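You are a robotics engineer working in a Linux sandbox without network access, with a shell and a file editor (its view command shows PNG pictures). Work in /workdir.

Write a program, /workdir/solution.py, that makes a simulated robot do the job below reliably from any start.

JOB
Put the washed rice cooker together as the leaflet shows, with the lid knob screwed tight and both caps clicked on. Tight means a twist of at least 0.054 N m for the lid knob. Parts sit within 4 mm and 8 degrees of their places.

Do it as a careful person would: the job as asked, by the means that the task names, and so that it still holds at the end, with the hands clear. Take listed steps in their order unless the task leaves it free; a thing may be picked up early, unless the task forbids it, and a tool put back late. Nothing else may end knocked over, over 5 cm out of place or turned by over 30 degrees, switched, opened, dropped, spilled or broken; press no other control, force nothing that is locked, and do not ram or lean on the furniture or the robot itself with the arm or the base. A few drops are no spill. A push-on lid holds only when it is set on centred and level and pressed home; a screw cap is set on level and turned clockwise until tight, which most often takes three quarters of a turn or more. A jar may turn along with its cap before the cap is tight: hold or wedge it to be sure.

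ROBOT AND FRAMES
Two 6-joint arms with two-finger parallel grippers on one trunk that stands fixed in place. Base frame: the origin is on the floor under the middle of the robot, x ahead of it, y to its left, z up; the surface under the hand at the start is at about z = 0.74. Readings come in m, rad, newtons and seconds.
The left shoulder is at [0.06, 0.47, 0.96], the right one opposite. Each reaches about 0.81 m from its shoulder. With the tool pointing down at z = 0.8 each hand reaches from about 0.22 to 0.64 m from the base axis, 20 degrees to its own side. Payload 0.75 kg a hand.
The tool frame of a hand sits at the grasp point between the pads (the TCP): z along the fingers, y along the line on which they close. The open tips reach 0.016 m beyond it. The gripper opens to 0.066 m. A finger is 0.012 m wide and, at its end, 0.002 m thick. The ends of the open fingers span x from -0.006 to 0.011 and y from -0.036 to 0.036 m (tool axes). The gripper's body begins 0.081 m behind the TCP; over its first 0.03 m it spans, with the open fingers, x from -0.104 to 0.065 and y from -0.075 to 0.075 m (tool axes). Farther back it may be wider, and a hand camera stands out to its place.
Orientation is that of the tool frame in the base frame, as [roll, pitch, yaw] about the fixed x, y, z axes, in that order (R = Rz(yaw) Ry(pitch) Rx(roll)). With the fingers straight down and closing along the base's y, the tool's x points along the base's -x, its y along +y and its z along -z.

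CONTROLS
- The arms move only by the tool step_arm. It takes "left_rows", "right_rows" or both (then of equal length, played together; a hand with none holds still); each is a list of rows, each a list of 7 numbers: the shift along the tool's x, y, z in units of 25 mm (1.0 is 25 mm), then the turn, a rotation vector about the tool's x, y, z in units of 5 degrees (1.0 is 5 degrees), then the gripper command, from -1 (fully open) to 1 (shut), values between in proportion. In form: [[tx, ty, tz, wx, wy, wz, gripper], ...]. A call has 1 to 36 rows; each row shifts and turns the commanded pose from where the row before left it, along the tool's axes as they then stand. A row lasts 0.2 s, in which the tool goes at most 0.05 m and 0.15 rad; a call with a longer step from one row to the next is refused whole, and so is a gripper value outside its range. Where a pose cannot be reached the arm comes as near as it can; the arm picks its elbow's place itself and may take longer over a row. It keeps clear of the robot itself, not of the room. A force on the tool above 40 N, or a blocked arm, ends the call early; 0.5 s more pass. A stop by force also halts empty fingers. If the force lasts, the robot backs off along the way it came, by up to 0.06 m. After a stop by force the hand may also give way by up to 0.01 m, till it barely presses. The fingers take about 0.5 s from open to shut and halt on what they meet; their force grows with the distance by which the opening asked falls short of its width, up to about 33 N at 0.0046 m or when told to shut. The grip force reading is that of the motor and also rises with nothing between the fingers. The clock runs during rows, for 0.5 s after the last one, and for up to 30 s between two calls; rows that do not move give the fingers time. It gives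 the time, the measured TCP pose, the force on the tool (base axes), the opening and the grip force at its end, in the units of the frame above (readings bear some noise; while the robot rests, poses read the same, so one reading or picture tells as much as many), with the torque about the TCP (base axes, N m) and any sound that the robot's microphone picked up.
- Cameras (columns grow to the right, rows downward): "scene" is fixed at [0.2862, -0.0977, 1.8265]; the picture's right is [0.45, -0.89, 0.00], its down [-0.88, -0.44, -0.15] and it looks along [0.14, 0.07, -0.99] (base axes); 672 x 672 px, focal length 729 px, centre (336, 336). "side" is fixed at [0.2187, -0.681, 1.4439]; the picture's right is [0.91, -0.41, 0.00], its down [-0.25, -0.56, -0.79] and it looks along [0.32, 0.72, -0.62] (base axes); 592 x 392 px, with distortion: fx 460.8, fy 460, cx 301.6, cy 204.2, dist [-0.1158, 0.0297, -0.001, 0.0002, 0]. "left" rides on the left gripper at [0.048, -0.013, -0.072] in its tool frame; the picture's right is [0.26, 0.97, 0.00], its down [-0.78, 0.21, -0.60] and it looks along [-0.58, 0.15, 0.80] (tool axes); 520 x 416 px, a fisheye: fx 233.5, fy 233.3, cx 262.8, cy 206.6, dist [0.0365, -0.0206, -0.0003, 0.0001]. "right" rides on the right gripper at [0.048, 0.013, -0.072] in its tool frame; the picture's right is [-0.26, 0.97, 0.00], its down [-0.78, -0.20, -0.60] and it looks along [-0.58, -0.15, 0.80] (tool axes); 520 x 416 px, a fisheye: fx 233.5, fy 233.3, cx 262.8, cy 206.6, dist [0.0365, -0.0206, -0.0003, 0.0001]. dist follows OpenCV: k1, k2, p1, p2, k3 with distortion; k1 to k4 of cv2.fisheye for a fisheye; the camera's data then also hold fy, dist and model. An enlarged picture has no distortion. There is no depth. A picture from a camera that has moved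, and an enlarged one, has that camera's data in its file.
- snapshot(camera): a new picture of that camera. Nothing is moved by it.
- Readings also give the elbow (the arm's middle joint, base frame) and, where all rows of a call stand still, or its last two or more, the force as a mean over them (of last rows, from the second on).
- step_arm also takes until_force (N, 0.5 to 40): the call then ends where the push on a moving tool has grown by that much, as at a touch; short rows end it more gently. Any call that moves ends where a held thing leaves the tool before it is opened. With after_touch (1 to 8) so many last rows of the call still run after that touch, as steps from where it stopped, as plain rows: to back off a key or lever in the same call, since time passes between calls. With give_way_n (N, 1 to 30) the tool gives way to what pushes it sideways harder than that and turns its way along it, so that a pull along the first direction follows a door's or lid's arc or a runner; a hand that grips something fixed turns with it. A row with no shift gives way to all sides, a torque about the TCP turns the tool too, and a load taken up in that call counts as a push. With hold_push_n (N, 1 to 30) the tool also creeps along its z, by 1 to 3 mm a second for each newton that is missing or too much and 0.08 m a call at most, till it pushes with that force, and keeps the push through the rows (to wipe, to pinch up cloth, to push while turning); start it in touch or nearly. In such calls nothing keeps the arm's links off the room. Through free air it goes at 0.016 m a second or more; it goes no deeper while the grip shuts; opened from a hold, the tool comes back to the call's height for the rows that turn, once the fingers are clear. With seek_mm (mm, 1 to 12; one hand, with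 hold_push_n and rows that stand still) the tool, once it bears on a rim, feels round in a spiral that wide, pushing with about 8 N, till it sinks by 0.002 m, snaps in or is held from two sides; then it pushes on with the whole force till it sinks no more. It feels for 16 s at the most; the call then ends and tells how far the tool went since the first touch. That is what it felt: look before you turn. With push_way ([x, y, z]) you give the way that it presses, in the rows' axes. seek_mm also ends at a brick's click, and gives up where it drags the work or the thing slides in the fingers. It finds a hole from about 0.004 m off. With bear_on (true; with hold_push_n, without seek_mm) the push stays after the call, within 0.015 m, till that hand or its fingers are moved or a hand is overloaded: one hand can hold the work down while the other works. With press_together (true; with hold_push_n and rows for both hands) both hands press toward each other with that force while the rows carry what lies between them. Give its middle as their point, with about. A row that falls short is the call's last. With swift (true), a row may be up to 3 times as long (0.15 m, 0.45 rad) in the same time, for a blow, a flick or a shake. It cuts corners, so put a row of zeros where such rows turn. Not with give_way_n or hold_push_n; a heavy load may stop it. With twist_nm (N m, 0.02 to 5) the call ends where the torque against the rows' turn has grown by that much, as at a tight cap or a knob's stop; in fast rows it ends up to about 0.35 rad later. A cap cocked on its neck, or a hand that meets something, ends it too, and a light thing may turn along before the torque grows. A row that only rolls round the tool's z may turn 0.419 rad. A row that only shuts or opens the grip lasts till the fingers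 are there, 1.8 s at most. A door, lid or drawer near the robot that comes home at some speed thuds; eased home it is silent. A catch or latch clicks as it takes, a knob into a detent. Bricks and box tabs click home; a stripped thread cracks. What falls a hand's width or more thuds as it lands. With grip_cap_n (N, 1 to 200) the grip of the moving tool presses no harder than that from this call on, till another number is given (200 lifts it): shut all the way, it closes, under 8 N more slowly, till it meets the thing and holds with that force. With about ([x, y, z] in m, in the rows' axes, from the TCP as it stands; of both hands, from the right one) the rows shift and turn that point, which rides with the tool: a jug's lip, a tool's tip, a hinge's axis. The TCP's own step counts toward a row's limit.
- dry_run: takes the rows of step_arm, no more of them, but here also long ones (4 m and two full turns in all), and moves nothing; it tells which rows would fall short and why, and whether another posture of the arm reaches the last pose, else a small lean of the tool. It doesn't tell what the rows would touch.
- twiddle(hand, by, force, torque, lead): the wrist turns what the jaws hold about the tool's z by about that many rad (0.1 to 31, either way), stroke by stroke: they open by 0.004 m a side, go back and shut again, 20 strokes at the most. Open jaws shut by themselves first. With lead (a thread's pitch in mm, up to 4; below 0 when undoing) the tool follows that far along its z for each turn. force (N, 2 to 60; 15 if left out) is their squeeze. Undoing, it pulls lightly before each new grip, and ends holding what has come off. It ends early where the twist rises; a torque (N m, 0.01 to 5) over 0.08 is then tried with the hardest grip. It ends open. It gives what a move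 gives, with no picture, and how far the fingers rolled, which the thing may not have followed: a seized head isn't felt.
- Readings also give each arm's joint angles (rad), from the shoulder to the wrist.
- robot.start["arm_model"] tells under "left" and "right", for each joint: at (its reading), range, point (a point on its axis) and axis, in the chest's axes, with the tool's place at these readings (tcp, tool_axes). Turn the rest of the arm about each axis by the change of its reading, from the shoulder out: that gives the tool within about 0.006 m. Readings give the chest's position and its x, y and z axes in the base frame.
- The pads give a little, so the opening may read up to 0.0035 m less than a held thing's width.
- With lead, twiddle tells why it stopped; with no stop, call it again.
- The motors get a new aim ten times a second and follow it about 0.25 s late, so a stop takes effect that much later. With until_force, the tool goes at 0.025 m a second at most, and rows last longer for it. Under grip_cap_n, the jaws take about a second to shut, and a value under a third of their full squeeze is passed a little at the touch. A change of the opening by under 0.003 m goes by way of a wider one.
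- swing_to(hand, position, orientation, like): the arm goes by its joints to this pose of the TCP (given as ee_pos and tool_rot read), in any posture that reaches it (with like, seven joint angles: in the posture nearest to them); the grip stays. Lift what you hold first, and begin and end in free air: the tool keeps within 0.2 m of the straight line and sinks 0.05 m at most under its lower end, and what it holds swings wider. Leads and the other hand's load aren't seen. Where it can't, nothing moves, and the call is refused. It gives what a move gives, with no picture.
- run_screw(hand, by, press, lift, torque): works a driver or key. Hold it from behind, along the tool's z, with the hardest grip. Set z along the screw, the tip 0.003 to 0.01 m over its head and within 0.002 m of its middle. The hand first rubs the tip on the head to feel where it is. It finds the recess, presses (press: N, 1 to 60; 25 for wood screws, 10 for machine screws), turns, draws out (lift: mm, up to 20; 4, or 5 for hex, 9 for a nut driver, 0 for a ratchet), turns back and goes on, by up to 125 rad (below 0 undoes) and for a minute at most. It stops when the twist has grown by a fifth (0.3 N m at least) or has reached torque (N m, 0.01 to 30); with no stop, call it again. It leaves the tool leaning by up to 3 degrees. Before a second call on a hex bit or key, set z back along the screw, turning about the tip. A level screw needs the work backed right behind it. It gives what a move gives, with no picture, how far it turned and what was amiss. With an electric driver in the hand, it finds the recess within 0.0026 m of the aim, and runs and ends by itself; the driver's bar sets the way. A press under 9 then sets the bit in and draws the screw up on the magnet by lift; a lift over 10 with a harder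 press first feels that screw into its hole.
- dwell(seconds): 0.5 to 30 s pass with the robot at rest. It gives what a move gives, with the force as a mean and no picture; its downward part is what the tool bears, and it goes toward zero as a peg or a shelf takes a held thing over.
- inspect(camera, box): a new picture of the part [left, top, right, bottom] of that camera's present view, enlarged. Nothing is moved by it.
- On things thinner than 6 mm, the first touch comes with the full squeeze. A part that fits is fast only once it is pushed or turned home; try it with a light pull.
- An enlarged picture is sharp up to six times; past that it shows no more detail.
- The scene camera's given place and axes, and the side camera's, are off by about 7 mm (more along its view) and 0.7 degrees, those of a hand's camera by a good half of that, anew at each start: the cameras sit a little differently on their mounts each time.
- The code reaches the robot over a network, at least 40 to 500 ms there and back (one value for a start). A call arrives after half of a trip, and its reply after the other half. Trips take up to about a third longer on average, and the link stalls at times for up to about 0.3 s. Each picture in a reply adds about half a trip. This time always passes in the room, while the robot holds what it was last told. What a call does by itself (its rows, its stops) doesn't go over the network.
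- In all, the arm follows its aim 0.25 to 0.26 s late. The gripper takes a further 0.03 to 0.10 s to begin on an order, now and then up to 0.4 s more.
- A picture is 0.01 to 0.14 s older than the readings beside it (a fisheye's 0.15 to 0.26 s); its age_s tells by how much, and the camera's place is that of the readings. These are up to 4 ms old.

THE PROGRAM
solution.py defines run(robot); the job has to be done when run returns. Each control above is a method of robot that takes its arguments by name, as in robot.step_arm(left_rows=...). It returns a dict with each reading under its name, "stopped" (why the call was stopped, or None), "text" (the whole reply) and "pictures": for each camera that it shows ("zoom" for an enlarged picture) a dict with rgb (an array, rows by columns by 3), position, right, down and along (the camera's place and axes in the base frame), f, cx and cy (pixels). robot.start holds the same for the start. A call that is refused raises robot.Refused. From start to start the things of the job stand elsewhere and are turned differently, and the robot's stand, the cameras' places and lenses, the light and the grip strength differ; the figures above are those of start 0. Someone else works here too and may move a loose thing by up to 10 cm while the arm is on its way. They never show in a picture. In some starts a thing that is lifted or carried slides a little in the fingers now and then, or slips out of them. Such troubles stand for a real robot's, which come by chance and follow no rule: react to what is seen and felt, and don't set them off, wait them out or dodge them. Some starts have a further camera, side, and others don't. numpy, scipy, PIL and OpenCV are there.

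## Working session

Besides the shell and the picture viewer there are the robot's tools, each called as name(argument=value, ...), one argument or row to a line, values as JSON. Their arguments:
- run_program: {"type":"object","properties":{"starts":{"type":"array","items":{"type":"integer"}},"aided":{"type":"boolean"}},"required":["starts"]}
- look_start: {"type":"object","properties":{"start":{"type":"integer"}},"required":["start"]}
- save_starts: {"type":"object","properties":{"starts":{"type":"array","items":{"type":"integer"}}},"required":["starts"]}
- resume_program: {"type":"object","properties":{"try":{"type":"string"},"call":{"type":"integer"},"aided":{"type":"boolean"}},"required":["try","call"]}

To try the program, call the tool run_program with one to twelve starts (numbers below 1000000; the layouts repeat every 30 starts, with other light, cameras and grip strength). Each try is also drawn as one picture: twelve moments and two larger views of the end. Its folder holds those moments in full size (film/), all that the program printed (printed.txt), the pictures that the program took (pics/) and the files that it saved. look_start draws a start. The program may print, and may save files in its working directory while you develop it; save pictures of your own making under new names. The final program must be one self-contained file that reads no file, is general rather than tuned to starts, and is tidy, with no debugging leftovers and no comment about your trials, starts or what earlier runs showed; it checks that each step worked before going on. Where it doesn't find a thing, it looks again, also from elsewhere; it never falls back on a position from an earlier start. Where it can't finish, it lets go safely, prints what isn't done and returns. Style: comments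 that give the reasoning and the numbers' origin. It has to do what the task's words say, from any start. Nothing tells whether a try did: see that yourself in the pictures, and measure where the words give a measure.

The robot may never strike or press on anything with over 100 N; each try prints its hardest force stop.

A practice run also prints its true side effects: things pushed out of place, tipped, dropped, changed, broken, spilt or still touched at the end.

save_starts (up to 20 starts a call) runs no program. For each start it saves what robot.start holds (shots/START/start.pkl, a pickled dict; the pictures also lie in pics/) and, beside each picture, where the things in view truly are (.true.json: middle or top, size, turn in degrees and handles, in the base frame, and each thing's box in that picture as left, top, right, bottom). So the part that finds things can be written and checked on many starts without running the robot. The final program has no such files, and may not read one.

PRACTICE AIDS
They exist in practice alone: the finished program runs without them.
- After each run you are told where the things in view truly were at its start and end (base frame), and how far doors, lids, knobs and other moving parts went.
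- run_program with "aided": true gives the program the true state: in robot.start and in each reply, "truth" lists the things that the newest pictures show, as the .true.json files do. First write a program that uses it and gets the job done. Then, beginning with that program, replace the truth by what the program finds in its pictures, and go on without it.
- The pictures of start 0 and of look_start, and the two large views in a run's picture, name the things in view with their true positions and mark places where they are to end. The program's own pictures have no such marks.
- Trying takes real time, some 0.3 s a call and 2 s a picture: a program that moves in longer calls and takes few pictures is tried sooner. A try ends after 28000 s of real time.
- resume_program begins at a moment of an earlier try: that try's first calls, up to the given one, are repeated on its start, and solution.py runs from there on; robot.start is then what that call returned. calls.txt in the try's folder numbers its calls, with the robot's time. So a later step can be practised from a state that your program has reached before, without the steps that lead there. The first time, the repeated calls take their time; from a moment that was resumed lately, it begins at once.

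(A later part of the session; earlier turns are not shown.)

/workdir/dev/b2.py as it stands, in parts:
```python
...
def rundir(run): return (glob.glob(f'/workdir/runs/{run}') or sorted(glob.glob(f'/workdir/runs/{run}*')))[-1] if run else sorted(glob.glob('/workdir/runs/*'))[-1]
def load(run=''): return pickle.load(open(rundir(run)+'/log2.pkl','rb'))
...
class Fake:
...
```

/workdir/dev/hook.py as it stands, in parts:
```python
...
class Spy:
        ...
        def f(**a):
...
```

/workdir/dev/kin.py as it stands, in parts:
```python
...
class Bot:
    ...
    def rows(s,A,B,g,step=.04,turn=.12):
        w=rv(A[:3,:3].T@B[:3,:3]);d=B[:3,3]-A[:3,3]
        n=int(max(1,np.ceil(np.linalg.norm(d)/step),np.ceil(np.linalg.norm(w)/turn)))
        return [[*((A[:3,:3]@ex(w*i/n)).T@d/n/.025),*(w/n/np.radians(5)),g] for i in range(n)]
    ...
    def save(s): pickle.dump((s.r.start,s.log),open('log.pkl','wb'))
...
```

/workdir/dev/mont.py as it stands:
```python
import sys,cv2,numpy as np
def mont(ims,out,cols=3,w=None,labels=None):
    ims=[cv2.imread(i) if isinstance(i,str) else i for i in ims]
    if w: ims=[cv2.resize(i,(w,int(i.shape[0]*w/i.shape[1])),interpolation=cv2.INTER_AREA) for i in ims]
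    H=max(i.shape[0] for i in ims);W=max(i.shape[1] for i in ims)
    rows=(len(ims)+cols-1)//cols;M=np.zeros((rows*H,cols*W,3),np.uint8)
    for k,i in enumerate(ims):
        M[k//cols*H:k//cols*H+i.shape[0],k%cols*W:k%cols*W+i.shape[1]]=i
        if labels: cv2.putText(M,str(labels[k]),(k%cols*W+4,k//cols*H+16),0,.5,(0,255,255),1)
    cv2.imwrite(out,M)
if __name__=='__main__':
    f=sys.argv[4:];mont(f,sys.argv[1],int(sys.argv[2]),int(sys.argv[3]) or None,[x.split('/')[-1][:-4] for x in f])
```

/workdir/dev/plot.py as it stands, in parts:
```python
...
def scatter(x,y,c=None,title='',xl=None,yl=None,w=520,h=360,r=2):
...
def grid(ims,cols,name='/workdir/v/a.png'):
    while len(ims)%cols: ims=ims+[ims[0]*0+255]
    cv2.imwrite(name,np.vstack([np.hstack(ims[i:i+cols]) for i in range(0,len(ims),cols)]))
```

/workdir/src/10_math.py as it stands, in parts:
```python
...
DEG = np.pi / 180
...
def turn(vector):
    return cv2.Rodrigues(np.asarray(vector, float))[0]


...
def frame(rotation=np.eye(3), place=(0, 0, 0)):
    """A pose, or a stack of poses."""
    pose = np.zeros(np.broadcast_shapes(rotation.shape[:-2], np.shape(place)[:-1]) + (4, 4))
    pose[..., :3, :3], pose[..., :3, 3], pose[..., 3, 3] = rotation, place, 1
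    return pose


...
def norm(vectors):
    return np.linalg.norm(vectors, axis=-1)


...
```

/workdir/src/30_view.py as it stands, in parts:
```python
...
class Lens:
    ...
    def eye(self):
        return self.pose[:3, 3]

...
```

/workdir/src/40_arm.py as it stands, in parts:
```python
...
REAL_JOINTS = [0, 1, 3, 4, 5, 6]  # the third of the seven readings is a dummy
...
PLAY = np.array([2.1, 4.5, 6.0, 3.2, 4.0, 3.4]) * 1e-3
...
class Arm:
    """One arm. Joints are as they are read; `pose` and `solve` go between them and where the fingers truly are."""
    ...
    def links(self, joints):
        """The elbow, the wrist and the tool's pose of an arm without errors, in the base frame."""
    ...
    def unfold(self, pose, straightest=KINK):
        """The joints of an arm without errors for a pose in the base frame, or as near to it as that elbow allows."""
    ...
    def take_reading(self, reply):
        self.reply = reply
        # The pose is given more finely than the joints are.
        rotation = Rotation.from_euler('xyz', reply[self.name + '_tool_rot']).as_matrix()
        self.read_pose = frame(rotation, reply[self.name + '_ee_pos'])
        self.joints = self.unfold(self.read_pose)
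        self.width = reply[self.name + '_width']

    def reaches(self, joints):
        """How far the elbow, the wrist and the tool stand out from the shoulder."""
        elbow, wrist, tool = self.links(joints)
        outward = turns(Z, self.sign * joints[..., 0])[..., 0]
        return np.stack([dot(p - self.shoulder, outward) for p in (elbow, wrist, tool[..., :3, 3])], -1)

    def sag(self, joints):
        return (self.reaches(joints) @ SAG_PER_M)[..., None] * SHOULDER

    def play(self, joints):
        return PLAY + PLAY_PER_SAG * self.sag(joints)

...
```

```bash
cd /workdir && cat > dev/aims.py <<'E'
exec(open('/workdir/dev/b2.py').read())
# aims.py RUN hand a b : integrates the rows to the commanded pose and gives the joints' aims beside the readings (mrad)
def trace(run,h):
    st=pickle.load(open(rundir(run)+'/start.pkl','rb'));a=Arm(Fake(st),h);cmd=a.read_pose.copy();out=[]
    for e in load(run):
        if e['kind']!='step_arm' or h+'_rows' not in e['args']: continue
        r=e['reply'];rows=np.array(e['args'][h+'_rows'])
        for w in rows: cmd=cmd@frame(turn(w[3:6]*5*DEG),w[:3]*.025)
        a.take_reading(r)
        if r['stopped'] or 'out of reach' in r['text']: cmd=a.read_pose.copy()
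        out.append(dict(n=e['n'],tag=e['tag'],aim=a.unfold(cmd),q=a.joints,rq=np.array(r[h+'_joint angles'])[REAL_JOINTS],F=np.array(r[h+'_contact_force']),rows=len(rows),pos=a.read_pose[:3,3],sag=a.sag(a.joints)[1],play=a.play(a.joints),reach=a.reaches(a.joints),t=r['time'],move=(abs(rows[:,:6]).max(1)>1e-9).sum()))
    return out
if __name__=='__main__' and len(sys.argv)>4:
    o=trace(sys.argv[1],sys.argv[2]);f=lambda v:' '.join('%5.1f'%x for x in v*1e3)
    for p,e in zip(o,o[1:]):
        if int(sys.argv[3])<=e['n']<=int(sys.argv[4]): print(e['n'],e['rows'],'daim',f(e['aim']-p['aim']),'| dq',f(e['q']-p['q']),'| lead',f(e['aim']-e['q']),'| el %.2f'%e['q'][2],'dz %.1f'%((e['pos']-p['pos'])[2]*1e3))
E
python3 dev/aims.py 037_start64 right 276 306; python3 dev/aims.py 037_start64 right 240 256
```

```text
276 3 daim  -0.3  -0.2  -4.0   1.7  -3.3   1.6 | dq  -0.1   1.3  -3.3   0.1  -6.1   5.8 | lead  -1.3 -13.2  14.4   5.4 -10.1  -1.2 | el 0.78 dz 1.1
279 4 daim   3.9  17.0   4.1  -3.3  -1.5   7.8 | dq  -0.7  15.1  -7.7   7.0   7.0  -3.3 | lead   3.2 -11.3  26.2  -4.9 -18.6  10.0 | el 0.77 dz -7.5
280 3 daim   0.3  -7.8   7.8  -4.5  -9.1   7.3 | dq   0.5   1.6   1.0  -5.1  -6.1   8.9 | lead   3.0 -20.7  33.1  -4.2 -21.6   8.3 | el 0.77 dz -0.9
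281 3 daim   0.4   0.2   4.4  -2.1  -2.0   2.3 | dq   0.1  -1.1  26.2   0.2 -17.0  -1.0 | lead   3.2 -19.5  11.3  -6.5  -6.5  11.5 | el 0.80 dz -8.0
282 3 daim   0.2  -0.1 -16.9  -2.0  11.4   2.7 | dq   0.3   0.1 -16.5  -0.9  18.4   1.5 | lead   3.2 -19.6  10.9  -7.6 -13.5  12.7 | el 0.78 dz 4.7
283 3 daim   0.1  -0.1  -1.2  -1.8  -6.8   2.0 | dq   0.1  -1.9 -10.5  -5.2  -1.0   8.2 | lead   3.2 -17.8  20.1  -4.2 -19.3   6.5 | el 0.77 dz 5.5
284 3 daim   0.4   0.3   8.4   3.0  -2.6  -5.1 | dq   0.1   1.2  12.7  -0.3 -13.0   0.5 | lead   3.5 -18.8  15.9  -0.9  -8.9   0.9 | el 0.79 dz -4.6
285 3 daim   0.5  -0.0  -4.7   0.9   7.0  -2.9 | dq   0.0   1.1  -1.7   2.7   2.8  -5.7 | lead   4.0 -19.9  12.9  -2.7  -4.8   3.6 | el 0.78 dz -0.3
286 3 daim   0.2  -0.0  -2.2  -1.8   4.4   2.0 | dq   2.3  -1.1  -4.9  -6.9  15.7   4.3 | lead   1.8 -18.8  15.6   2.3 -16.0   1.3 | el 0.78 dz 1.1
287 3 daim  -4.5   0.2   5.9   5.3 -11.2  -3.4 | dq  -0.0   1.2  -6.9   5.0  -1.1  -0.7 | lead  -2.7 -19.8  28.4   2.6 -26.2  -1.3 | el 0.77 dz 2.1
288 3 daim  -1.4   0.2   6.3   0.4  -6.4  -1.6 | dq  -1.1  -0.3   2.4   1.1  -8.1  -1.8 | lead  -3.0 -19.3  32.3   1.9 -24.5  -1.1 | el 0.78 dz 0.0
289 3 daim  -0.7   0.2   5.0  -0.0  -0.6  -0.6 | dq  -2.2   0.0  30.7   2.6 -19.6  -4.4 | lead  -1.5 -19.1   6.6  -0.7  -5.5   2.6 | el 0.81 dz -10.3
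290 3 daim   4.2  -0.0 -21.8  -2.7  16.7   3.3 | dq   0.5  -0.3 -18.5  -2.1  18.7   2.4 | lead   2.2 -18.8   3.3  -1.3  -7.5   3.6 | el 0.79 dz 5.7
291 3 daim   0.8   0.3  15.6   0.0 -21.3   0.2 | dq   0.1  -0.1  -0.9   0.6  -8.0  -0.4 | lead   2.9 -18.4  19.8  -1.8 -20.7   4.2 | el 0.79 dz 1.2
292 3 daim   0.6   0.3  10.0  -0.4  -7.6   0.5 | dq   0.9   0.2   6.2  -2.3 -11.6   1.6 | lead   2.7 -18.3  23.5   0.1 -16.7   3.2 | el 0.79 dz -1.5
293 3 daim  -0.0   0.2   8.7   2.8  -1.2  -2.2 | dq   0.6  -2.3   7.7   2.0  -2.3  -0.7 | lead   2.0 -15.7  24.5   0.9 -15.6   1.7 | el 0.80 dz -1.3
294 3 daim  -4.1   0.2  10.4  -0.2  -8.3  -0.3 | dq  -0.5  -4.4  11.9   1.0 -13.4  -1.4 | lead  -1.6 -11.2  23.1  -0.3 -10.5   2.8 | el 0.81 dz -0.5
295 3 daim  -0.1  -0.3 -26.3  -0.1  27.3   2.1 | dq  -0.6  -2.4   4.9   1.3  16.6  -0.8 | lead  -1.1  -9.1  -8.1  -1.7   0.2   5.7 | el 0.82 dz -2.0
296 3 daim   3.8  -0.1  -8.5  -3.1  -4.0   1.4 | dq   0.2  -0.3 -20.9  -2.3   9.1   0.3 | lead   2.5  -8.9   4.2  -2.6 -12.9   6.8 | el 0.80 dz 7.6
297 3 daim   0.5   0.2  11.1  -0.2  -9.3   1.5 | dq  -0.2   0.8   8.6   1.4 -13.3  -0.6 | lead   3.2  -9.5   6.7  -4.1  -8.8   9.0 | el 0.81 dz -2.6
298 3 daim   0.5   0.0   0.5  -0.9   4.0   1.7 | dq   0.2   1.2   1.7   0.7  -4.9  -1.3 | lead   3.6 -10.7   5.5  -5.7   0.1  12.0 | el 0.81 dz -1.0
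299 3 daim   0.3  -0.0  -5.8  -1.2   7.7   2.4 | dq   1.8  -1.1  -8.8  -4.9  18.4  14.3 | lead   2.1  -9.6   8.5  -2.0 -10.7   0.1 | el 0.80 dz 2.4
300 3 daim  -3.7   0.2   8.3   0.2 -10.1  -7.5 | dq   0.4  -0.5   3.5  -3.8 -11.0  -5.8 | lead  -2.0  -8.8  13.3   1.9  -9.8  -1.7 | el 0.80 dz 0.0
301 3 daim  -0.7   0.0   3.9   4.8  -0.6  -1.9 | dq  -0.2   1.4  -2.5   0.9   6.2  -0.5 | lead  -2.5 -10.1  19.8   5.9 -16.6  -3.1 | el 0.80 dz -0.5
302 3 daim  -0.8   0.2  10.9   3.4 -11.1  -2.2 | dq  -0.7   0.8   1.9   3.0  -4.5  -2.4 | lead  -2.5 -10.7  28.9   6.3 -23.2  -2.9 | el 0.80 dz -0.8
303 3 daim  -0.3   0.3  10.0   1.4  -8.0  -0.8 | dq  -0.3  -0.9  11.4  -1.0 -21.5  -0.4 | lead  -2.5  -9.4  27.6   8.7  -9.6  -3.3 | el 0.81 dz -1.8
304 3 daim   0.1   0.1   7.5   2.4   6.5  -0.6 | dq  -1.2  -2.1   1.6   5.7   4.7  -1.4 | lead  -1.2  -7.2  33.5   5.4  -7.8  -2.5 | el 0.81 dz 0.3
305 3 daim   4.2   0.2   9.1  -3.4  -5.2  -0.3 | dq  -0.1  -9.6  18.6   2.2  -8.8  -4.3 | lead   3.1   2.6  23.9  -0.3  -4.2   1.6 | el 0.83 dz -0.2
306 4 daim  -0.2  -0.0 -31.2  -0.2  32.5   2.4 | dq  -0.1  10.1 -28.0   0.8  44.0  -0.6 | lead   3.0  -7.5  20.7  -1.3 -15.8   4.6 | el 0.80 dz 0.2
240 4 daim   1.6  26.5 -19.3  -6.0  17.4  -2.1 | dq   2.4  18.6  -6.5  -4.5   9.8  -3.0 | lead   3.0  -1.0  -1.6  -0.2  -5.4   1.4 | el 0.89 dz -10.6
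241 3 daim  -3.7  -8.1   0.4  -0.7  -7.1  -0.0 | dq   0.4   2.2  -4.4   0.4  -6.8   0.0 | lead  -1.1 -11.3   3.1  -1.3  -5.7   1.3 | el 0.88 dz 1.0
242 3 daim  -0.6   0.0  -0.2  -0.9   5.9  -0.1 | dq  -0.8  -0.4  -1.2  -1.0  12.7  -0.7 | lead  -0.9 -10.9   4.1  -1.2 -12.4   2.0 | el 0.88 dz -0.5
243 3 daim   0.0   0.1   4.1  -0.2  -8.5   2.2 | dq   0.8  -0.2  -9.4  -4.6   2.3   7.9 | lead  -1.6 -10.6  17.7   3.2 -23.2  -3.7 | el 0.87 dz 3.6
244 3 daim  -0.1   0.3   8.5   3.3  -8.2  -5.5 | dq   0.2   2.0   4.4   0.3 -10.4  -0.3 | lead  -1.9 -12.3  21.8   6.2 -21.0  -8.9 | el 0.87 dz -2.0
245 3 daim  -0.3   0.1   2.2   1.5   4.7  -3.5 | dq  -1.4   0.6   2.2   3.4  -0.5 -11.8 | lead  -0.8 -12.9  21.9   4.3 -15.9  -0.6 | el 0.88 dz -1.2
246 3 daim   0.2  -0.1  -3.2   0.9   3.8   4.8 | dq   0.3   1.1  -0.9   5.1   2.1   1.6 | lead  -0.9 -14.0  19.6   0.1 -14.1   2.6 | el 0.88 dz -0.5
247 3 daim  -0.3  -0.0  -1.3  -4.2   3.9   1.7 | dq  -0.3  -0.5   2.9  -7.2  -2.8   7.4 | lead  -0.9 -13.6  15.4   3.1  -7.4  -3.1 | el 0.88 dz -0.6
248 3 daim   3.9  -0.1  -2.7   2.7   5.3  -3.7 | dq   0.2   0.2  -3.5   3.2  15.5  -4.0 | lead   2.8 -13.9  16.2   2.7 -17.5  -2.8 | el 0.88 dz -0.3
249 3 daim   0.1  -0.1  -0.7  -2.1  -8.3   0.1 | dq   0.8   1.2  -1.2   0.9 -10.0  -0.9 | lead   2.1 -15.2  16.7  -0.3 -15.8  -1.9 | el 0.87 dz 0.7
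250 3 daim  -4.0  -0.0  -1.5  -0.9   5.3   2.2 | dq  -0.4  -0.4   4.4   0.3  -3.0  -0.6 | lead  -1.5 -14.8  10.8  -1.5  -7.4   0.9 | el 0.88 dz -1.2
251 3 daim  -0.4  -0.1  -4.3  -1.0   5.0   0.8 | dq  -0.4  -0.7   2.3   0.0   2.4  -0.4 | lead  -1.5 -14.2   4.3  -2.5  -4.9   2.1 | el 0.88 dz -0.7
252 3 daim   0.0   0.2  15.9  -1.0 -21.3   0.9 | dq  -0.5   0.9  -2.7  -0.4   1.7   0.8 | lead  -1.0 -14.9  22.8  -3.2 -28.0   2.2 | el 0.88 dz 0.3
253 3 daim   3.9   0.5  12.2  -0.9 -17.9   0.5 | dq  -0.1  -0.6  16.6  -3.8 -30.2   0.6 | lead   3.1 -13.8  18.3  -0.2 -15.6   2.1 | el 0.89 dz -3.2
254 3 daim   1.0   0.2   9.0   3.8  -2.7   0.4 | dq   0.8   1.5   8.4   4.7  -7.6  -0.8 | lead   3.3 -15.0  19.0  -1.1 -10.7   3.3 | el 0.90 dz -3.5
255 2 daim   0.0   0.0   0.0   0.0   0.0   0.0 | dq   1.6  -0.4   0.7  -5.1   2.5   2.8 | lead   1.6 -14.6  18.3   3.9 -13.2   0.5 | el 0.90 dz -0.3
256 9 daim   0.6 -53.3 -116.1  -8.1 128.2   3.3 | dq   1.0 -26.8 -96.5  -5.8 116.1   4.7 | lead   1.3 -41.1  -1.3   1.6  -1.1  -0.9 | el 0.81 dz 44.4
```

```bash
cd /workdir && ls -t exp | head -20; for f in $(ls -t exp/*.py | head -12); do echo "## $f"; head -c 700 $f; echo; done | cut -c1-220 | head -150
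```

```text
full.py
e16.py
e15.py
e14.py
e13.py
e12.py
e11.py
e10.py
e9.py
e7.py
e8.py
e6.py
e5.py
e4.py
e3.py
e2.py
e1.py
## exp/full.py
def experiment(robot): _run(robot)

## exp/e16.py
import os
def experiment(robot):
    c=Job(robot);a=c.arms[0];var=int(os.getcwd().split('start')[-1])%4
    for b in c.arms: b.follow([c.rest_joints(b)])
    rng=np.random.default_rng(1);res=[]
    PLAY_SHARE[2:]=[.5,.25,.2,.5][var];WIG[0]=[0,0,0.015,0.015][var]
    f=a.creep
    for rep in range(8):
      for el,reach in ((0.8,0.69),(1.1,0.655),(1.5,0.60)):
        goal=tool_pose(a.shoulder+turns(Z,0.0)@np.array([reach,0,-0.04])+rng.normal(0,0.003,3),rng.normal(0,0.2),0.75)
        top=raised(goal,0.028)@shift(rng.normal(0,0.0015,3));q=a.solve(top)
        a.follow([q-0.025*SHOULDER,q],pace=0.03);log=[np.zeros(3)]
        def g(*x,**k):
            f(*x,**k);m=a.miss(goal,PAD);log.append(np
## exp/e15.py
import os
def nudge(self,change,push=None,gain=0.8,c=0.5,park=0.008,wig=False,rest=2):
    play=self.play(self.joints);ways=np.where(abs(change)>3e-4,np.sign(change),self.ways)
    cs=np.array([0.8,1,c,c,c,c])
    aim=self.aim+gain*change+cs*play*(ways-self.ways)
    old=self.aim.copy()
    if change[1]>3e-4:
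        aim[1]=old[1]+change[1]+self.parked_by;self.parked_by=0
    else:
        aim[1]=old[1]-(park-self.parked_by);self.parked_by=park
    self.drive(np.array([old,aim]),0.008,0 if wig else rest)
    if wig: self.send([self.row(np.r_[0,0,0,0,0,w*0.015]) for w in (1,-2,1)]+[self.row()]*rest)
    self.aim,self.ways=aim,ways;self.lead=np.clip(self.lead,-play,play)
def small(self,miss,po
## exp/e14.py
def experiment(robot):
    c=Job(robot);a=c.arms[0]
    for b in c.arms: b.follow([c.rest_joints(b)])
    for q0 in (np.array([0.7,0.72,0.75,0.1,0.9,0.2]),):
        a.follow([q0-0.03*SHOULDER,q0]);aim=a.joints+a.lead
        def step(d,rest=2):
            nonlocal aim
            P=a.links(np.array([aim,aim+d])-a.sag(aim))[2]
            wig=[a.row(np.r_[0,0,0,0,0,w*0.025]) for w in (1,-2,2,-2,2,-1)]
            a.send([a.row(gap(np.eye(4),inverse(p)@q)) for p,q in zip(P,P[1:])]+wig+[a.row()]*rest);aim=aim+d
        for k in range(6): step(np.zeros(6))
        for j,d,ns in ((2,3e-3,(8,14,10)),(4,2e-3,(10,16,10)),(0,1e-3,(8,12,8))):
            for s,n in zip((1,-1,1),ns):
                
## exp/e13.py
def _find(c,part):
    for a in c.arms: c.park(a)
    c.scene_view();set_truth(c,c.robot,[part]);tr(c,part.name)
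Survey.find=_find
def experiment(robot):
    c=begin(robot);c.scene_view();set_truth(c,robot,c.parts);save_state(c,'s0.pkl')
    for i,p in enumerate(c.parts):
        ok=c.fit(p);note('FIT',p.name,ok,c.fast);tr(c,p.name);save_state(c,f's{i+1}.pkl')
        if not ok: break
    for a in c.arms: c.park(a)

## exp/e12.py
def experiment(robot):
    c=Hands(robot)
    for a in c.arms: a.follow([c.rest_joints(a)])
    f=c.find_cooker();note('cooker',f.score,gap(np.eye(4),f.pose)*1e3)
    T=robot.truth;set_truth(c,robot,c.parts)
    for p in c.parts:
        TAG[0]=p.name;c.scene_view(p.centre+np.random.randn(3)*[.003,.003,0],max(.083,p.radius+.02))
    save_state(c,'cal.pkl',truth=robot.truth)

## exp/e11.py
def tr(c,tag=''):
    c.scene_view();T=c.robot.truth
    note(tag,*[f"{k[:9]} {np.array(T[k]['centre'])*1e3} y{T[k]['yaw']} t{T[k]['tilt']};" for k in ('lid knob','cooker lid','steam basket','inner pot','rice cooker') if k in T])
def experiment(robot):
    c=load_state(robot,'../022_start6/knob.pkl');a=c.arms[0]
    for k in ('inner pot','steam basket','lid'): c.things[k].pose[2,3]=c.things[k].home[2,3]
    a.lead[1]=a.play(a.joints)[1]+a.strain(a.joints,14)[1]
    tr(c,'begin');note(c.robot.truth['lid knob'])
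    a.bear(push=-2);st(a,'unloaded');a.set_fingers(.048);st(a,'open');tr(c)
    a.line(raised(a.pose(),.02),pace=.012);st(a,'up')
    axis=c.things['lid'].pose[:3,3]*[1,1,0]+Z*(.1503+.
## exp/e10.py
def experiment(robot):
    c=Cell(robot);rng=np.random.default_rng(2);D=[]
    C={a.name:a.unfold(frame(np.diag([-1.,1,-1]),a.read_pose[:3,3])) for a in c.arms}
    def go(a,Q,rest=2):
        path=np.vstack([C[a.name]]+list(Q));path=np.vstack([path[0]]+[np.linspace(p,q,int(abs(p-q).max()/.02)+2)[1:] for p,q in zip(path,path[1:])]);a.drive(path,rest=rest);C[a.name]=path[-1]
    for a in c.arms: go(a,[c.rest_joints(a)])
    d=np.array([25,80,50,50,50,50])*1e-3
    for a in c.arms:
        for i in range(12):
            while 1:
                p=np.array([rng.uniform(.28,.62),rng.uniform(-.05,.35)*-a.sign,rng.uniform(.93,1.02)]);T=tool_pose(p,heading(p-a.shoulder)+rng.uniform(-1,1),rng.unifo
## exp/e9.py
def one(c,i,last=True):
    part=c.parts[i]
    for k in range(3):
        m=plan(c.arms,part,c.obstacles(part.name),c.home(part))[0]
        a=m.arm;note('=====',part.name,desc(m))
        try:
            held=c.take(part,m);goal,foot=c.hover(part,m,held)
        except Trouble as e:
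            note('TROUBLE',e);a.set_fingers(OPEN);a.line(up(a.pose(),.04));c.park(a);c.scene_view()
            t=c.robot.truth[TN.get(part.name,part.name)];note(t);ck=np.array([.516,.104,.75])
            part.pose=frame(turns(Z,(t['yaw']+90)*DEG),np.array(t['centre'])-ck-part.middle);continue
        break
    ok=c.seat(a,goal,foot,part.depth);note('seat',ok)
    if not last: return a,m,held,goal,foot
    fo
## exp/e7.py
def experiment(robot):
    c=Cell(robot);a=c.arms[0]
    c.arms[1].follow([c.rest_joints(c.arms[1])])
    T=tool_pose([.46,.06,.95],-10*DEG,35*DEG);q0=a.unfold(T);note(q0)
    qc=a.joints.copy()
    a.send([a.row()]);qc=a.unfold(frame(np.diag([-1.,1,-1]),a.read_pose[:3,3]))
    def go(Q,hold=0):
        nonlocal qc
        ps=a.links(np.vstack([qc,Q]))[2];qc=np.array(Q)[-1]
        a.send([a.row(gap(np.eye(4),inverse(p)@x)) for p,x in zip(ps,ps[1:])]+[a.row()]*hold)
    def ramp(p,q,n): return list(np.linspace(p,q,n+1)[1:])
    go(ramp(qc,q0,20))
    R=turns(Z,heading(T[:3,3]-a.shoulder))
    def stat(name,f,n=8,show=True):
        E=[];J=[];K=[]
        for i in range(n): f();g=gap(T,a.read
## exp/e8.py
def experiment(robot):
    c=Cell(robot);rng=np.random.default_rng(1);F=[]
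    for a in c.arms: a.follow([c.rest_joints(a)])
    for a in c.arms:
      for i in range(6):
        while 1:
            p=np.array([rng.uniform(.42,.6),rng.uniform(0,.1),.96]);T=tool_pose(p,heading(p-a.shoulder)+rng.uniform(-.8,.8),rng.uniform(10,45)*DEG)
            if a.room(a.solve(up(T,.04)))>.1: break
        pt=np.array([2,0,18])*MM;R=turns(Z,heading(p-a.shoulder))
        a.follow([a.solve(up(T,.045))]);a.line(up(T,.02),pace=.012);s=f'q2 {a.joints[2]:.2f} '
        for h in (12,7,4,2,1,0,-1):
            m=a.miss(T,pt);s+=' '+str(-m[:3]@R*1e3)
            a.nudge(up(T,h*MM),pt)
        m=a.miss(T,pt);note(
## exp/e6.py
def experiment(robot):
    c=load_state(robot,'../013_start23/cap.pkl','../013_start23/start.pkl');a=c.arms[1];part=make_parts()[0]
    a.send([a.row()]);st(a,'start');note(a.joints)
    def cart(d,n=1,hold=2,**k):
        D=gap(np.eye(4),inverse(a.read_pose)@shift(np.array(d)*MM)@a.read_pose)/n;return a.send([a.row(D)]*n+[a.row()]*hold,**k)
    goal=np.array([-96.4,0,51.7+12])*MM
    for i in range(6):
```

```bash
cd /workdir && cat > /tmp/ik1.py <<'E'
import sys;sys.argv=sys.argv[:1]
exec(open('/workdir/dev/aims.py').read())
D=[]
for d in sorted(glob.glob('/workdir/runs/03[4-7]_*')):
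    for h in ('left','right'):
        try: o=trace(d.split('/')[-1],h)
        except Exception as x: print(d,x);continue
        for e in o: e['run']=d[-11:];e['h']=h
        D.append(o)
pickle.dump(D,open('/tmp/aims.pkl','wb'));print(sum(map(len,D)))
E
(ulimit -v 3000000; timeout 500 python3 /tmp/ik1.py); cat dev/plot.py | head -30
```

```text
4811
import cv2,numpy as np
def scatter(x,y,c=None,title='',xl=None,yl=None,w=520,h=360,r=2):
    x=np.asarray(x,float);y=np.asarray(y,float)
    xl=xl or (x.min(),x.max()+1e-9);yl=yl or (y.min(),y.max()+1e-9)
    im=np.full((h,w,3),255,np.uint8)
    fx=lambda v:int(40+(v-xl[0])/(xl[1]-xl[0])*(w-50));fy=lambda v:int(h-20-(v-yl[0])/(yl[1]-yl[0])*(h-40))
    for v in np.linspace(*xl,6): cv2.line(im,(fx(v),20),(fx(v),h-20),(220,220,220));cv2.putText(im,'%.3g'%v,(fx(v)-12,h-5),0,.35,(0,0,0))
    for v in np.linspace(*yl,11): cv2.line(im,(40,fy(v)),(w-10,fy(v)),(220,220,220));cv2.putText(im,'%.3g'%v,(2,fy(v)+4),0,.35,(0,0,0))
    for i in range(len(x)): cv2.circle(im,(fx(x[i]),fy(y[i])),r,tuple(c[i]) if c is not None else (0,0,0),-1)
    cv2.putText(im,title,(45,14),0,.45,(0,0,0));return im
def grid(ims,cols,name='/workdir/v/a.png'):
    while len(ims)%cols: ims=ims+[ims[0]*0+255]
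    cv2.imwrite(name,np.vstack([np.hstack(ims[i:i+cols]) for i in range(0,len(ims),cols)]))
```

```bash
cd /workdir && cat > /tmp/ik2.py <<'E'
import pickle,numpy as np,sys
sys.path.insert(0,'/workdir/dev');from plot import *
D=pickle.load(open('/tmp/aims.pkl','rb'));R=[]
for o in D:
    for p,e in zip(o,o[1:]):
        dq=e['q']-p['q'];da=e['aim']-p['aim']
        if e['tag'] in('pick','put','screw','press','') and abs(dq[2])>2e-3 and abs(e['F'][2])<3.5+3*(dq[2]<0):
            L=e['aim']-e['q'];R.append([e['q'][2],np.sign(dq[2]),L[2]*1e3,L[4]*1e3,np.sign(dq[4]),L[1]*1e3+e['sag']*1e3,e['rows'],e['n'],abs(da).max()*1e3,dq[2]*1e3,da[2]*1e3])
R=np.array(R);c=np.array([(255,0,0) if s>0 else (0,0,255) for s in R[:,1]]).tolist()
er=R[:,2]-6*R[:,1];rad=er*0.306*0.3*np.sin(R[:,0]-.197)/np.sqrt(.306**2+.09+2*.306*.3*np.cos(R[:,0]-.197))
big=R[:,8]>60
sel=lambda m:[c[i] for i in np.flatnonzero(m)]
grid([scatter(R[~big,0],er[~big],sel(~big),'elbow lead - play vs elbow, small steps',(.5,2),(-30,40),r=1),scatter(R[big,0],er[big],sel(big),'large',(.5,2),(-30,40),r=1),scatter(R[~big,0],rad[~big],sel(~big),'radial mm',(.5,2),(-4,4),r=1),
 scatter(R[:,5],rad,c,'radial vs shoulder lead',(-40,40),(-4,4),r=1),scatter(R[:,7],rad,c,'radial vs call',None,(-4,4),r=1),scatter(er,R[:,3]-4*R[:,4],c,'wrist vs elbow',(-30,40),(-30,30),r=1)],3)
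E
python3 /tmp/ik2.py
```

```text
(no output)
```

View /workdir/v/a.png

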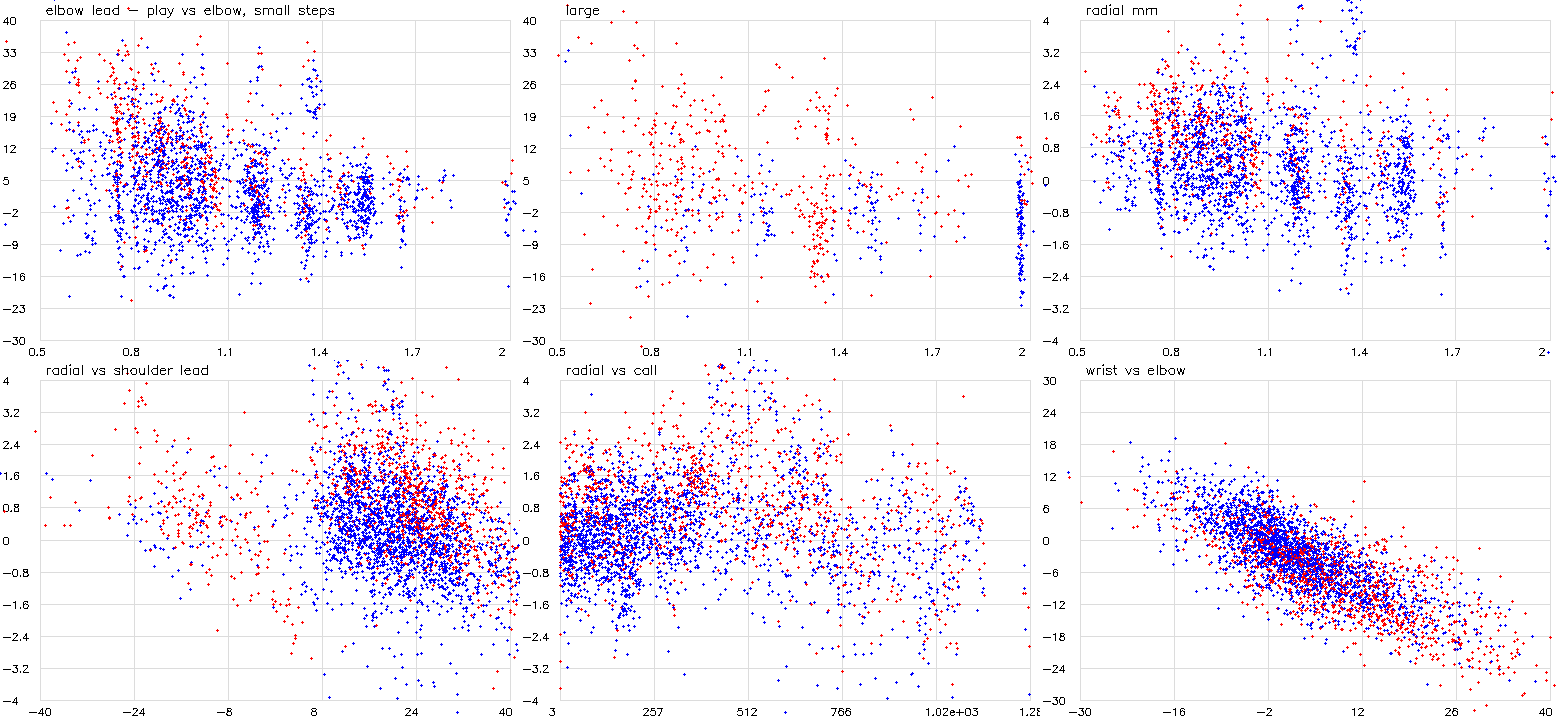

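```bash
cd /workdir && cat > /tmp/ik3.py <<'E'
import pickle,numpy as np,sys
sys.path.insert(0,'/workdir/dev');from plot import *
np.set_printoptions(precision=2,suppress=True,linewidth=150)
D=pickle.load(open('/tmp/aims.pkl','rb'));R=[]
for o in D:
    for pp,p,e in zip(o,o[1:],o[2:]):
        if e['tag'] in('pick','put','screw','press','') and e['rows']==3 and p['rows']<=4 and e['n']==p['n']+1 and max(abs(e['F'][2]),abs(p['F'][2]))<4.5 and e['move'] and p['move']:
            R.append(np.r_[e['q'][2],e['q'][4],(e['aim']-p['aim'])*1e3,(p['aim']-pp['aim'])*1e3,(e['q']-p['q'])*1e3,(p['q']-pp['q'])*1e3,(p['aim']-p['q'])*1e3])
R=np.array(R);np.save('/tmp/R.npy',R);print(R.shape)
for lo,hi in((.55,.85),(.85,1.1),(1.1,1.7)):
    r=R[(R[:,0]>lo)&(R[:,0]<hi)]
    da,dap,dq,dqp,L=r[:,2:8],r[:,8:14],r[:,14:20],r[:,20:26],r[:,26:32]
    J=[1,2,4];print('elbow',lo,hi,len(r))
    for name,A in (('da',da[:,J]),('da+prev',np.c_[da[:,J],dap[:,J],dqp[:,J]]),('da+lead',np.c_[da[:,J],L[:,J]]),('all',np.c_[da[:,J],dap[:,J],dqp[:,J],L[:,J]])):
        A=np.c_[A,np.ones(len(A))]
        for j in(2,4):
            x=np.linalg.lstsq(A,dq[:,j],rcond=None)[0];print(name,j,'sd %.1f res %.1f'%(dq[:,j].std(),(dq[:,j]-A@x).std()),x)
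E
python3 /tmp/ik3.py
```

```text
(1739, 32)
elbow 0.55 0.85 350
da 2 sd 9.3 res 7.0 [0.28 1.11 0.42 0.73]
da 4 sd 9.5 res 6.2 [-0.31 -0.38  0.63  0.23]
da+prev 2 sd 9.3 res 6.5 [ 0.27  0.55  0.05 -0.02  0.62  0.23  0.   -0.32 -0.14  0.42]
da+prev 4 sd 9.5 res 5.7 [-0.26 -0.02  0.72 -0.03 -0.15  0.34  0.13  0.16 -0.17  0.09]
da+lead 2 sd 9.3 res 6.3 [ 0.18  0.93  0.3   0.05  0.29  0.01 -1.88]
da+lead 4 sd 9.5 res 5.4 [-0.2  -0.28  0.59 -0.04  0.09  0.53  3.41]
all 2 sd 9.3 res 6.0 [ 0.21  0.56  0.06 -0.    0.47  0.19  0.04 -0.22 -0.12  0.    0.22 -0.01 -2.04]
all 4 sd 9.5 res 5.2 [-0.21 -0.04  0.73 -0.03 -0.19  0.05  0.02  0.14  0.01 -0.    0.08  0.45  3.22]
elbow 0.85 1.1 616
da 2 sd 8.0 res 5.8 [0.28 1.02 0.28 1.3 ]
da 4 sd 8.9 res 5.5 [-0.24 -0.34  0.65 -0.29]
da+prev 2 sd 8.0 res 5.4 [ 0.22  0.56  0.04 -0.02  0.46  0.11  0.05 -0.25 -0.08  0.94]
da+prev 4 sd 8.9 res 5.0 [-0.25 -0.07  0.7  -0.03 -0.15  0.27 -0.    0.21 -0.12 -0.4 ]
da+lead 2 sd 8.0 res 5.4 [ 0.25  0.84  0.2   0.04  0.17 -0.09 -0.26]
da+lead 4 sd 8.9 res 4.8 [-0.23 -0.25  0.61 -0.07  0.14  0.58  2.24]
all 2 sd 8.0 res 5.2 [ 0.2   0.53  0.02  0.01  0.35  0.13  0.03 -0.2  -0.13 -0.01  0.12 -0.09 -0.42]
all 4 sd 8.9 res 4.6 [-0.24 -0.02  0.73 -0.04 -0.22 -0.02 -0.04  0.21  0.09 -0.02  0.14  0.5   2.02]
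elbow 1.1 1.7 657
da 2 sd 6.1 res 4.2 [0.1  0.79 0.09 1.14]
da 4 sd 9.7 res 5.3 [-0.09 -0.16  0.75 -0.89]
da+prev 2 sd 6.1 res 3.7 [-0.02  0.44 -0.07 -0.02  0.38  0.   -0.07 -0.13 -0.02  0.41]
da+prev 4 sd 9.7 res 4.8 [ 0.03  0.07  0.81 -0.08 -0.2   0.32  0.19  0.25 -0.15 -0.56]
da+lead 2 sd 6.1 res 3.9 [ 0.09  0.67  0.04  0.01  0.17 -0.03  0.41]
da+lead 4 sd 9.7 res 4.5 [-0.07 -0.17  0.7  -0.05  0.12  0.53  0.97]
all 2 sd 6.1 res 3.6 [-0.01  0.43 -0.08 -0.    0.32  0.03 -0.07 -0.12 -0.04 -0.03  0.08 -0.03  0.14]
all 4 sd 9.7 res 4.4 [ 0.    0.07  0.82 -0.05 -0.3   0.02  0.12  0.24  0.03 -0.01  0.14  0.46  0.82]
```

```bash
cd /workdir && cat > /tmp/ik4.py <<'E'
import sys;sys.argv=sys.argv[:1]
exec(open('/workdir/dev/b2.py').read())
D=pickle.load(open('/tmp/aims.pkl','rb'))
a=Arm(Fake(pickle.load(open('/workdir/shots/0/start.pkl','rb'))),'right')
S=[]  # stretches of 3-row calls
for o in D:
    cur=[]
    for p,e in zip(o,o[1:]):
        if e['rows']in(3,4) and e['move'] in(1,2) and .6<e['q'][2]<1.25 and (not cur or e['n']<=p['n']+3):
            cur=cur or [p];cur.append(e)
        else:
            if len(cur)>5:S.append(cur)
            cur=[]
N=14;S=[s[i:i+N] for s in S for i in range(0,len(s)-5,N-3)]
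pad=lambda s,k:np.array([e[k] for e in s]+[s[-1][k]]*(N-len(s)))
AIM=np.array([pad(s,'aim') for s in S]);Q=np.array([pad(s,'q') for s in S]);F=np.array([pad(s,'F') for s in S]);MV=np.array([pad(s,'move') for s in S])
dq=np.diff(Q,axis=1,prepend=Q[:,:1]);obs=(AIM-Q-np.sign(dq)*PLAY)*1e3;ok=(abs(dq[...,2])>1.5e-3)&(abs(F[...,2])<4.5)
pair=ok[:,1:]&ok[:,:-1];pair[:,:2]=False;dobs=np.diff(obs[...,2],axis=1)[pair];print(len(S),pair.sum(),dobs.std())
def fk(q): return a.links(q)[2]
def err(P,T):
    R=T[:,:3,:3]@P[:,:3,:3].swapaxes(1,2);return np.c_[T[:,:3,3]-P[:,:3,3],.5*np.stack([R[:,2,1]-R[:,1,2],R[:,0,2]-R[:,2,0],R[:,1,0]-R[:,0,1]],-1)]
JAC=np.array([np.stack([err(fk(AIM[:,i]),fk(AIM[:,i]+1e-6*d))/1e-6 for d in np.eye(6)],-1) for i in range(N)])
def sim(lam,w,tp,tr,sub,its=30,seed='aim',gain=1,force=0):
    W=np.array([1,1,1,w,w,w]);q=AIM[:,0].copy();out=[q*0]
    for i in range(1,N):
        J=JAC[i];Jw=J*W[:,None];G=gain*Jw.swapaxes(1,2)@np.linalg.inv(Jw@Jw.swapaxes(1,2)+lam**2*np.eye(6))*W
        for t in list(np.arange(1,sub+1)/sub)+[1]*(2*sub):
            tgt=AIM[:,i-1]+t*(AIM[:,i]-AIM[:,i-1])
            if seed=='meas': q=Q[:,i].copy()
            for k in range(its):
                e=(J@(tgt-q)[...,None])[...,0];go=(norm(e[:,:3])>tp)|(norm(e[:,3:])>tr)|(k<force)
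                if not go.any():break
                q=q+go[:,None]*(G@e[...,None])[...,0]
        out.append(AIM[:,i]-q)
    return np.stack(out,1)*1e3
if __name__=='__main__':
    res=[]
    for seed,lam,w,tp,tr,sub in itertools.product(('aim','meas'),(.003,.01,.03,.05,.1),(.1,.3,1),(.3e-3,.5e-3,1e-3,1.5e-3,2e-3,3e-3),(3e-3,5e-3,1e-2,2e-2),(1,2)):
        if seed=='meas' and sub>1: continue
        d=np.diff(sim(lam,w,tp,tr,sub,seed=seed)[...,2],axis=1)[pair]
        res.append((np.corrcoef(d,dobs)[0,1] if d.std()>1e-3 else 0,(d-dobs).std(),seed,lam,w,tp,tr,sub))
    for s in('aim','meas'):
        for r in sorted([r for r in res if r[2]==s],reverse=True)[:8]: print(r)
E
(ulimit -v 3000000; time timeout 550 python3 /tmp/ik4.py)
```

```text
155 671 9.248754785224746
(np.float64(0.0850294731153753), np.float64(9.21527659361734), 'aim', 0.003, 0.1, 0.0015, 0.003, 2)
(np.float64(0.08303275146319515), np.float64(9.221065239931715), 'aim', 0.01, 0.1, 0.0015, 0.003, 2)
(np.float64(0.08224451683316068), np.float64(9.217422522905087), 'aim', 0.003, 0.3, 0.0015, 0.003, 2)
(np.float64(0.08190226290482798), np.float64(9.217684870723263), 'aim', 0.003, 1, 0.0015, 0.003, 2)
(np.float64(0.07620935675502397), np.float64(9.222260318706802), 'aim', 0.003, 0.1, 0.0015, 0.003, 1)
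(np.float64(0.07364132568290542), np.float64(9.224210960074808), 'aim', 0.003, 0.3, 0.0015, 0.003, 1)
(np.float64(0.07327998458560173), np.float64(9.224491568697553), 'aim', 0.003, 1, 0.0015, 0.003, 1)
(np.float64(0.07160159334032053), np.float64(9.244923079350945), 'aim', 0.01, 0.1, 0.0015, 0.003, 1)
(np.float64(0.7995745039501797), np.float64(7.171352296568057), 'meas', 0.03, 0.1, 0.0005, 0.02, 1)
(np.float64(0.7995745039501797), np.float64(7.171352296568057), 'meas', 0.03, 0.1, 0.0005, 0.01, 1)
(np.float64(0.7942407837494424), np.float64(8.784107608866494), 'meas', 0.01, 0.1, 0.0015, 0.003, 1)
(np.float64(0.7942407837494424), np.float64(8.784107608866494), 'meas', 0.01, 0.1, 0.001, 0.003, 1)
(np.float64(0.7926499731184904), np.float64(8.786914898583177), 'meas', 0.01, 0.1, 0.0005, 0.02, 1)
(np.float64(0.7926499731184904), np.float64(8.786914898583177), 'meas', 0.01, 0.1, 0.0005, 0.01, 1)
(np.float64(0.7926499731184904), np.float64(8.786914898583177), 'meas', 0.01, 0.1, 0.0005, 0.005, 1)
(np.float64(0.7926499731184904), np.float64(8.786914898583177), 'meas', 0.01, 0.1, 0.0005, 0.003, 1)
real	0m10.920s
user	0m10.807s
sys	0m0.057s
```

```bash
cd /workdir && for d in runs/03[0-6]_* runs/029_*; do echo "$d $(wc -l < $d/calls.txt) $(head -c 100 $d/notes.txt | head -1)"; done 2>/dev/null | cut -c1-140; cat exp/e14.py | tail -5
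```

```text
runs/030_start2 165 [3 6s] axis 5
runs/031_start2 159 [2 5s] [  -0.   505.  1269.5   -0.   667.1   -0. ]
runs/032_start2 133 [133 83s] end
runs/033_start2 107 [4 8s]    0   0   0   0   0   0 |   -1  10  -1   0   2  -2 0.8
runs/034_start2 105 [105 117s] end
runs/035_start2 58 [16 14s] el 0.27 n 11 low -15.9 end [  2.1   0.1 -15.9] then [-0.9  0.1] dz 3.1 tilt 0.5 z [ 13.6   
runs/035_start3 90 [25 20s] el 0.27 n 10 low -16.9 end [-0.3 -0.3  0.4] then [-0.9 -0.3] dz -10.7 tilt 0.5 z [ 10.8   6
runs/035_start4 4 [4 8s]    >> stopped in row 1 (left hand): the force on the tool passed its limit at 40 N (the readi
runs/035_start5 207 [16 16s] el 0.36 n 11 low -19.8 end [ 0.6  0.4 -6.8] then [-1.1  0.1] dz -1.1 tilt 0.5 z [  7.2   2.
runs/036_start32 228 [8 13s] el 0.89 n 4 low 0.0 end [ 0.4 -0.1  0.3] then [ 0.2 -1. ] dz 3.3 tilt 0.3 z [9.4 7.8 3.9 0.3
runs/036_start33 207 [9 13s] el 0.88 n 5 low -0.4 end [-0.   0.2  0.1] then [-1.6  0.2] dz 0.7 tilt 0.5 z [16.2 11.2 -0.3
runs/036_start34 390 [13 16s] el 0.88 n 4 low -0.7 end [-0.   0.4 -0.7] then [-0.3  0.1] dz 3.0 tilt 0.2 z [14.9  5.3  2.
runs/036_start35 382 [13 15s] el 0.89 n 4 low -0.8 end [-0.1  0.3 -0.8] then [-0.1 -0.4] dz 3.8 tilt 0.2 z [ 9.   5.7  2.
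runs/029_start2 153 [4 9s] aim [   0.0    0.0    0.0    0.0    0.0    0.0] q [   0.3   -0.5    1.0   -0.8   -2.4    0.0]
            a.send([a.row(gap(np.eye(4),inverse(p)@q)) for p,q in zip(P,P[1:])]+wig+[a.row()]*rest);aim=aim+d
        for k in range(6): step(np.zeros(6))
        for j,d,ns in ((2,3e-3,(8,14,10)),(4,2e-3,(10,16,10)),(0,1e-3,(8,12,8))):
            for s,n in zip((1,-1,1),ns):
                for k in range(n): step(np.eye(6)[j]*d*s)
```

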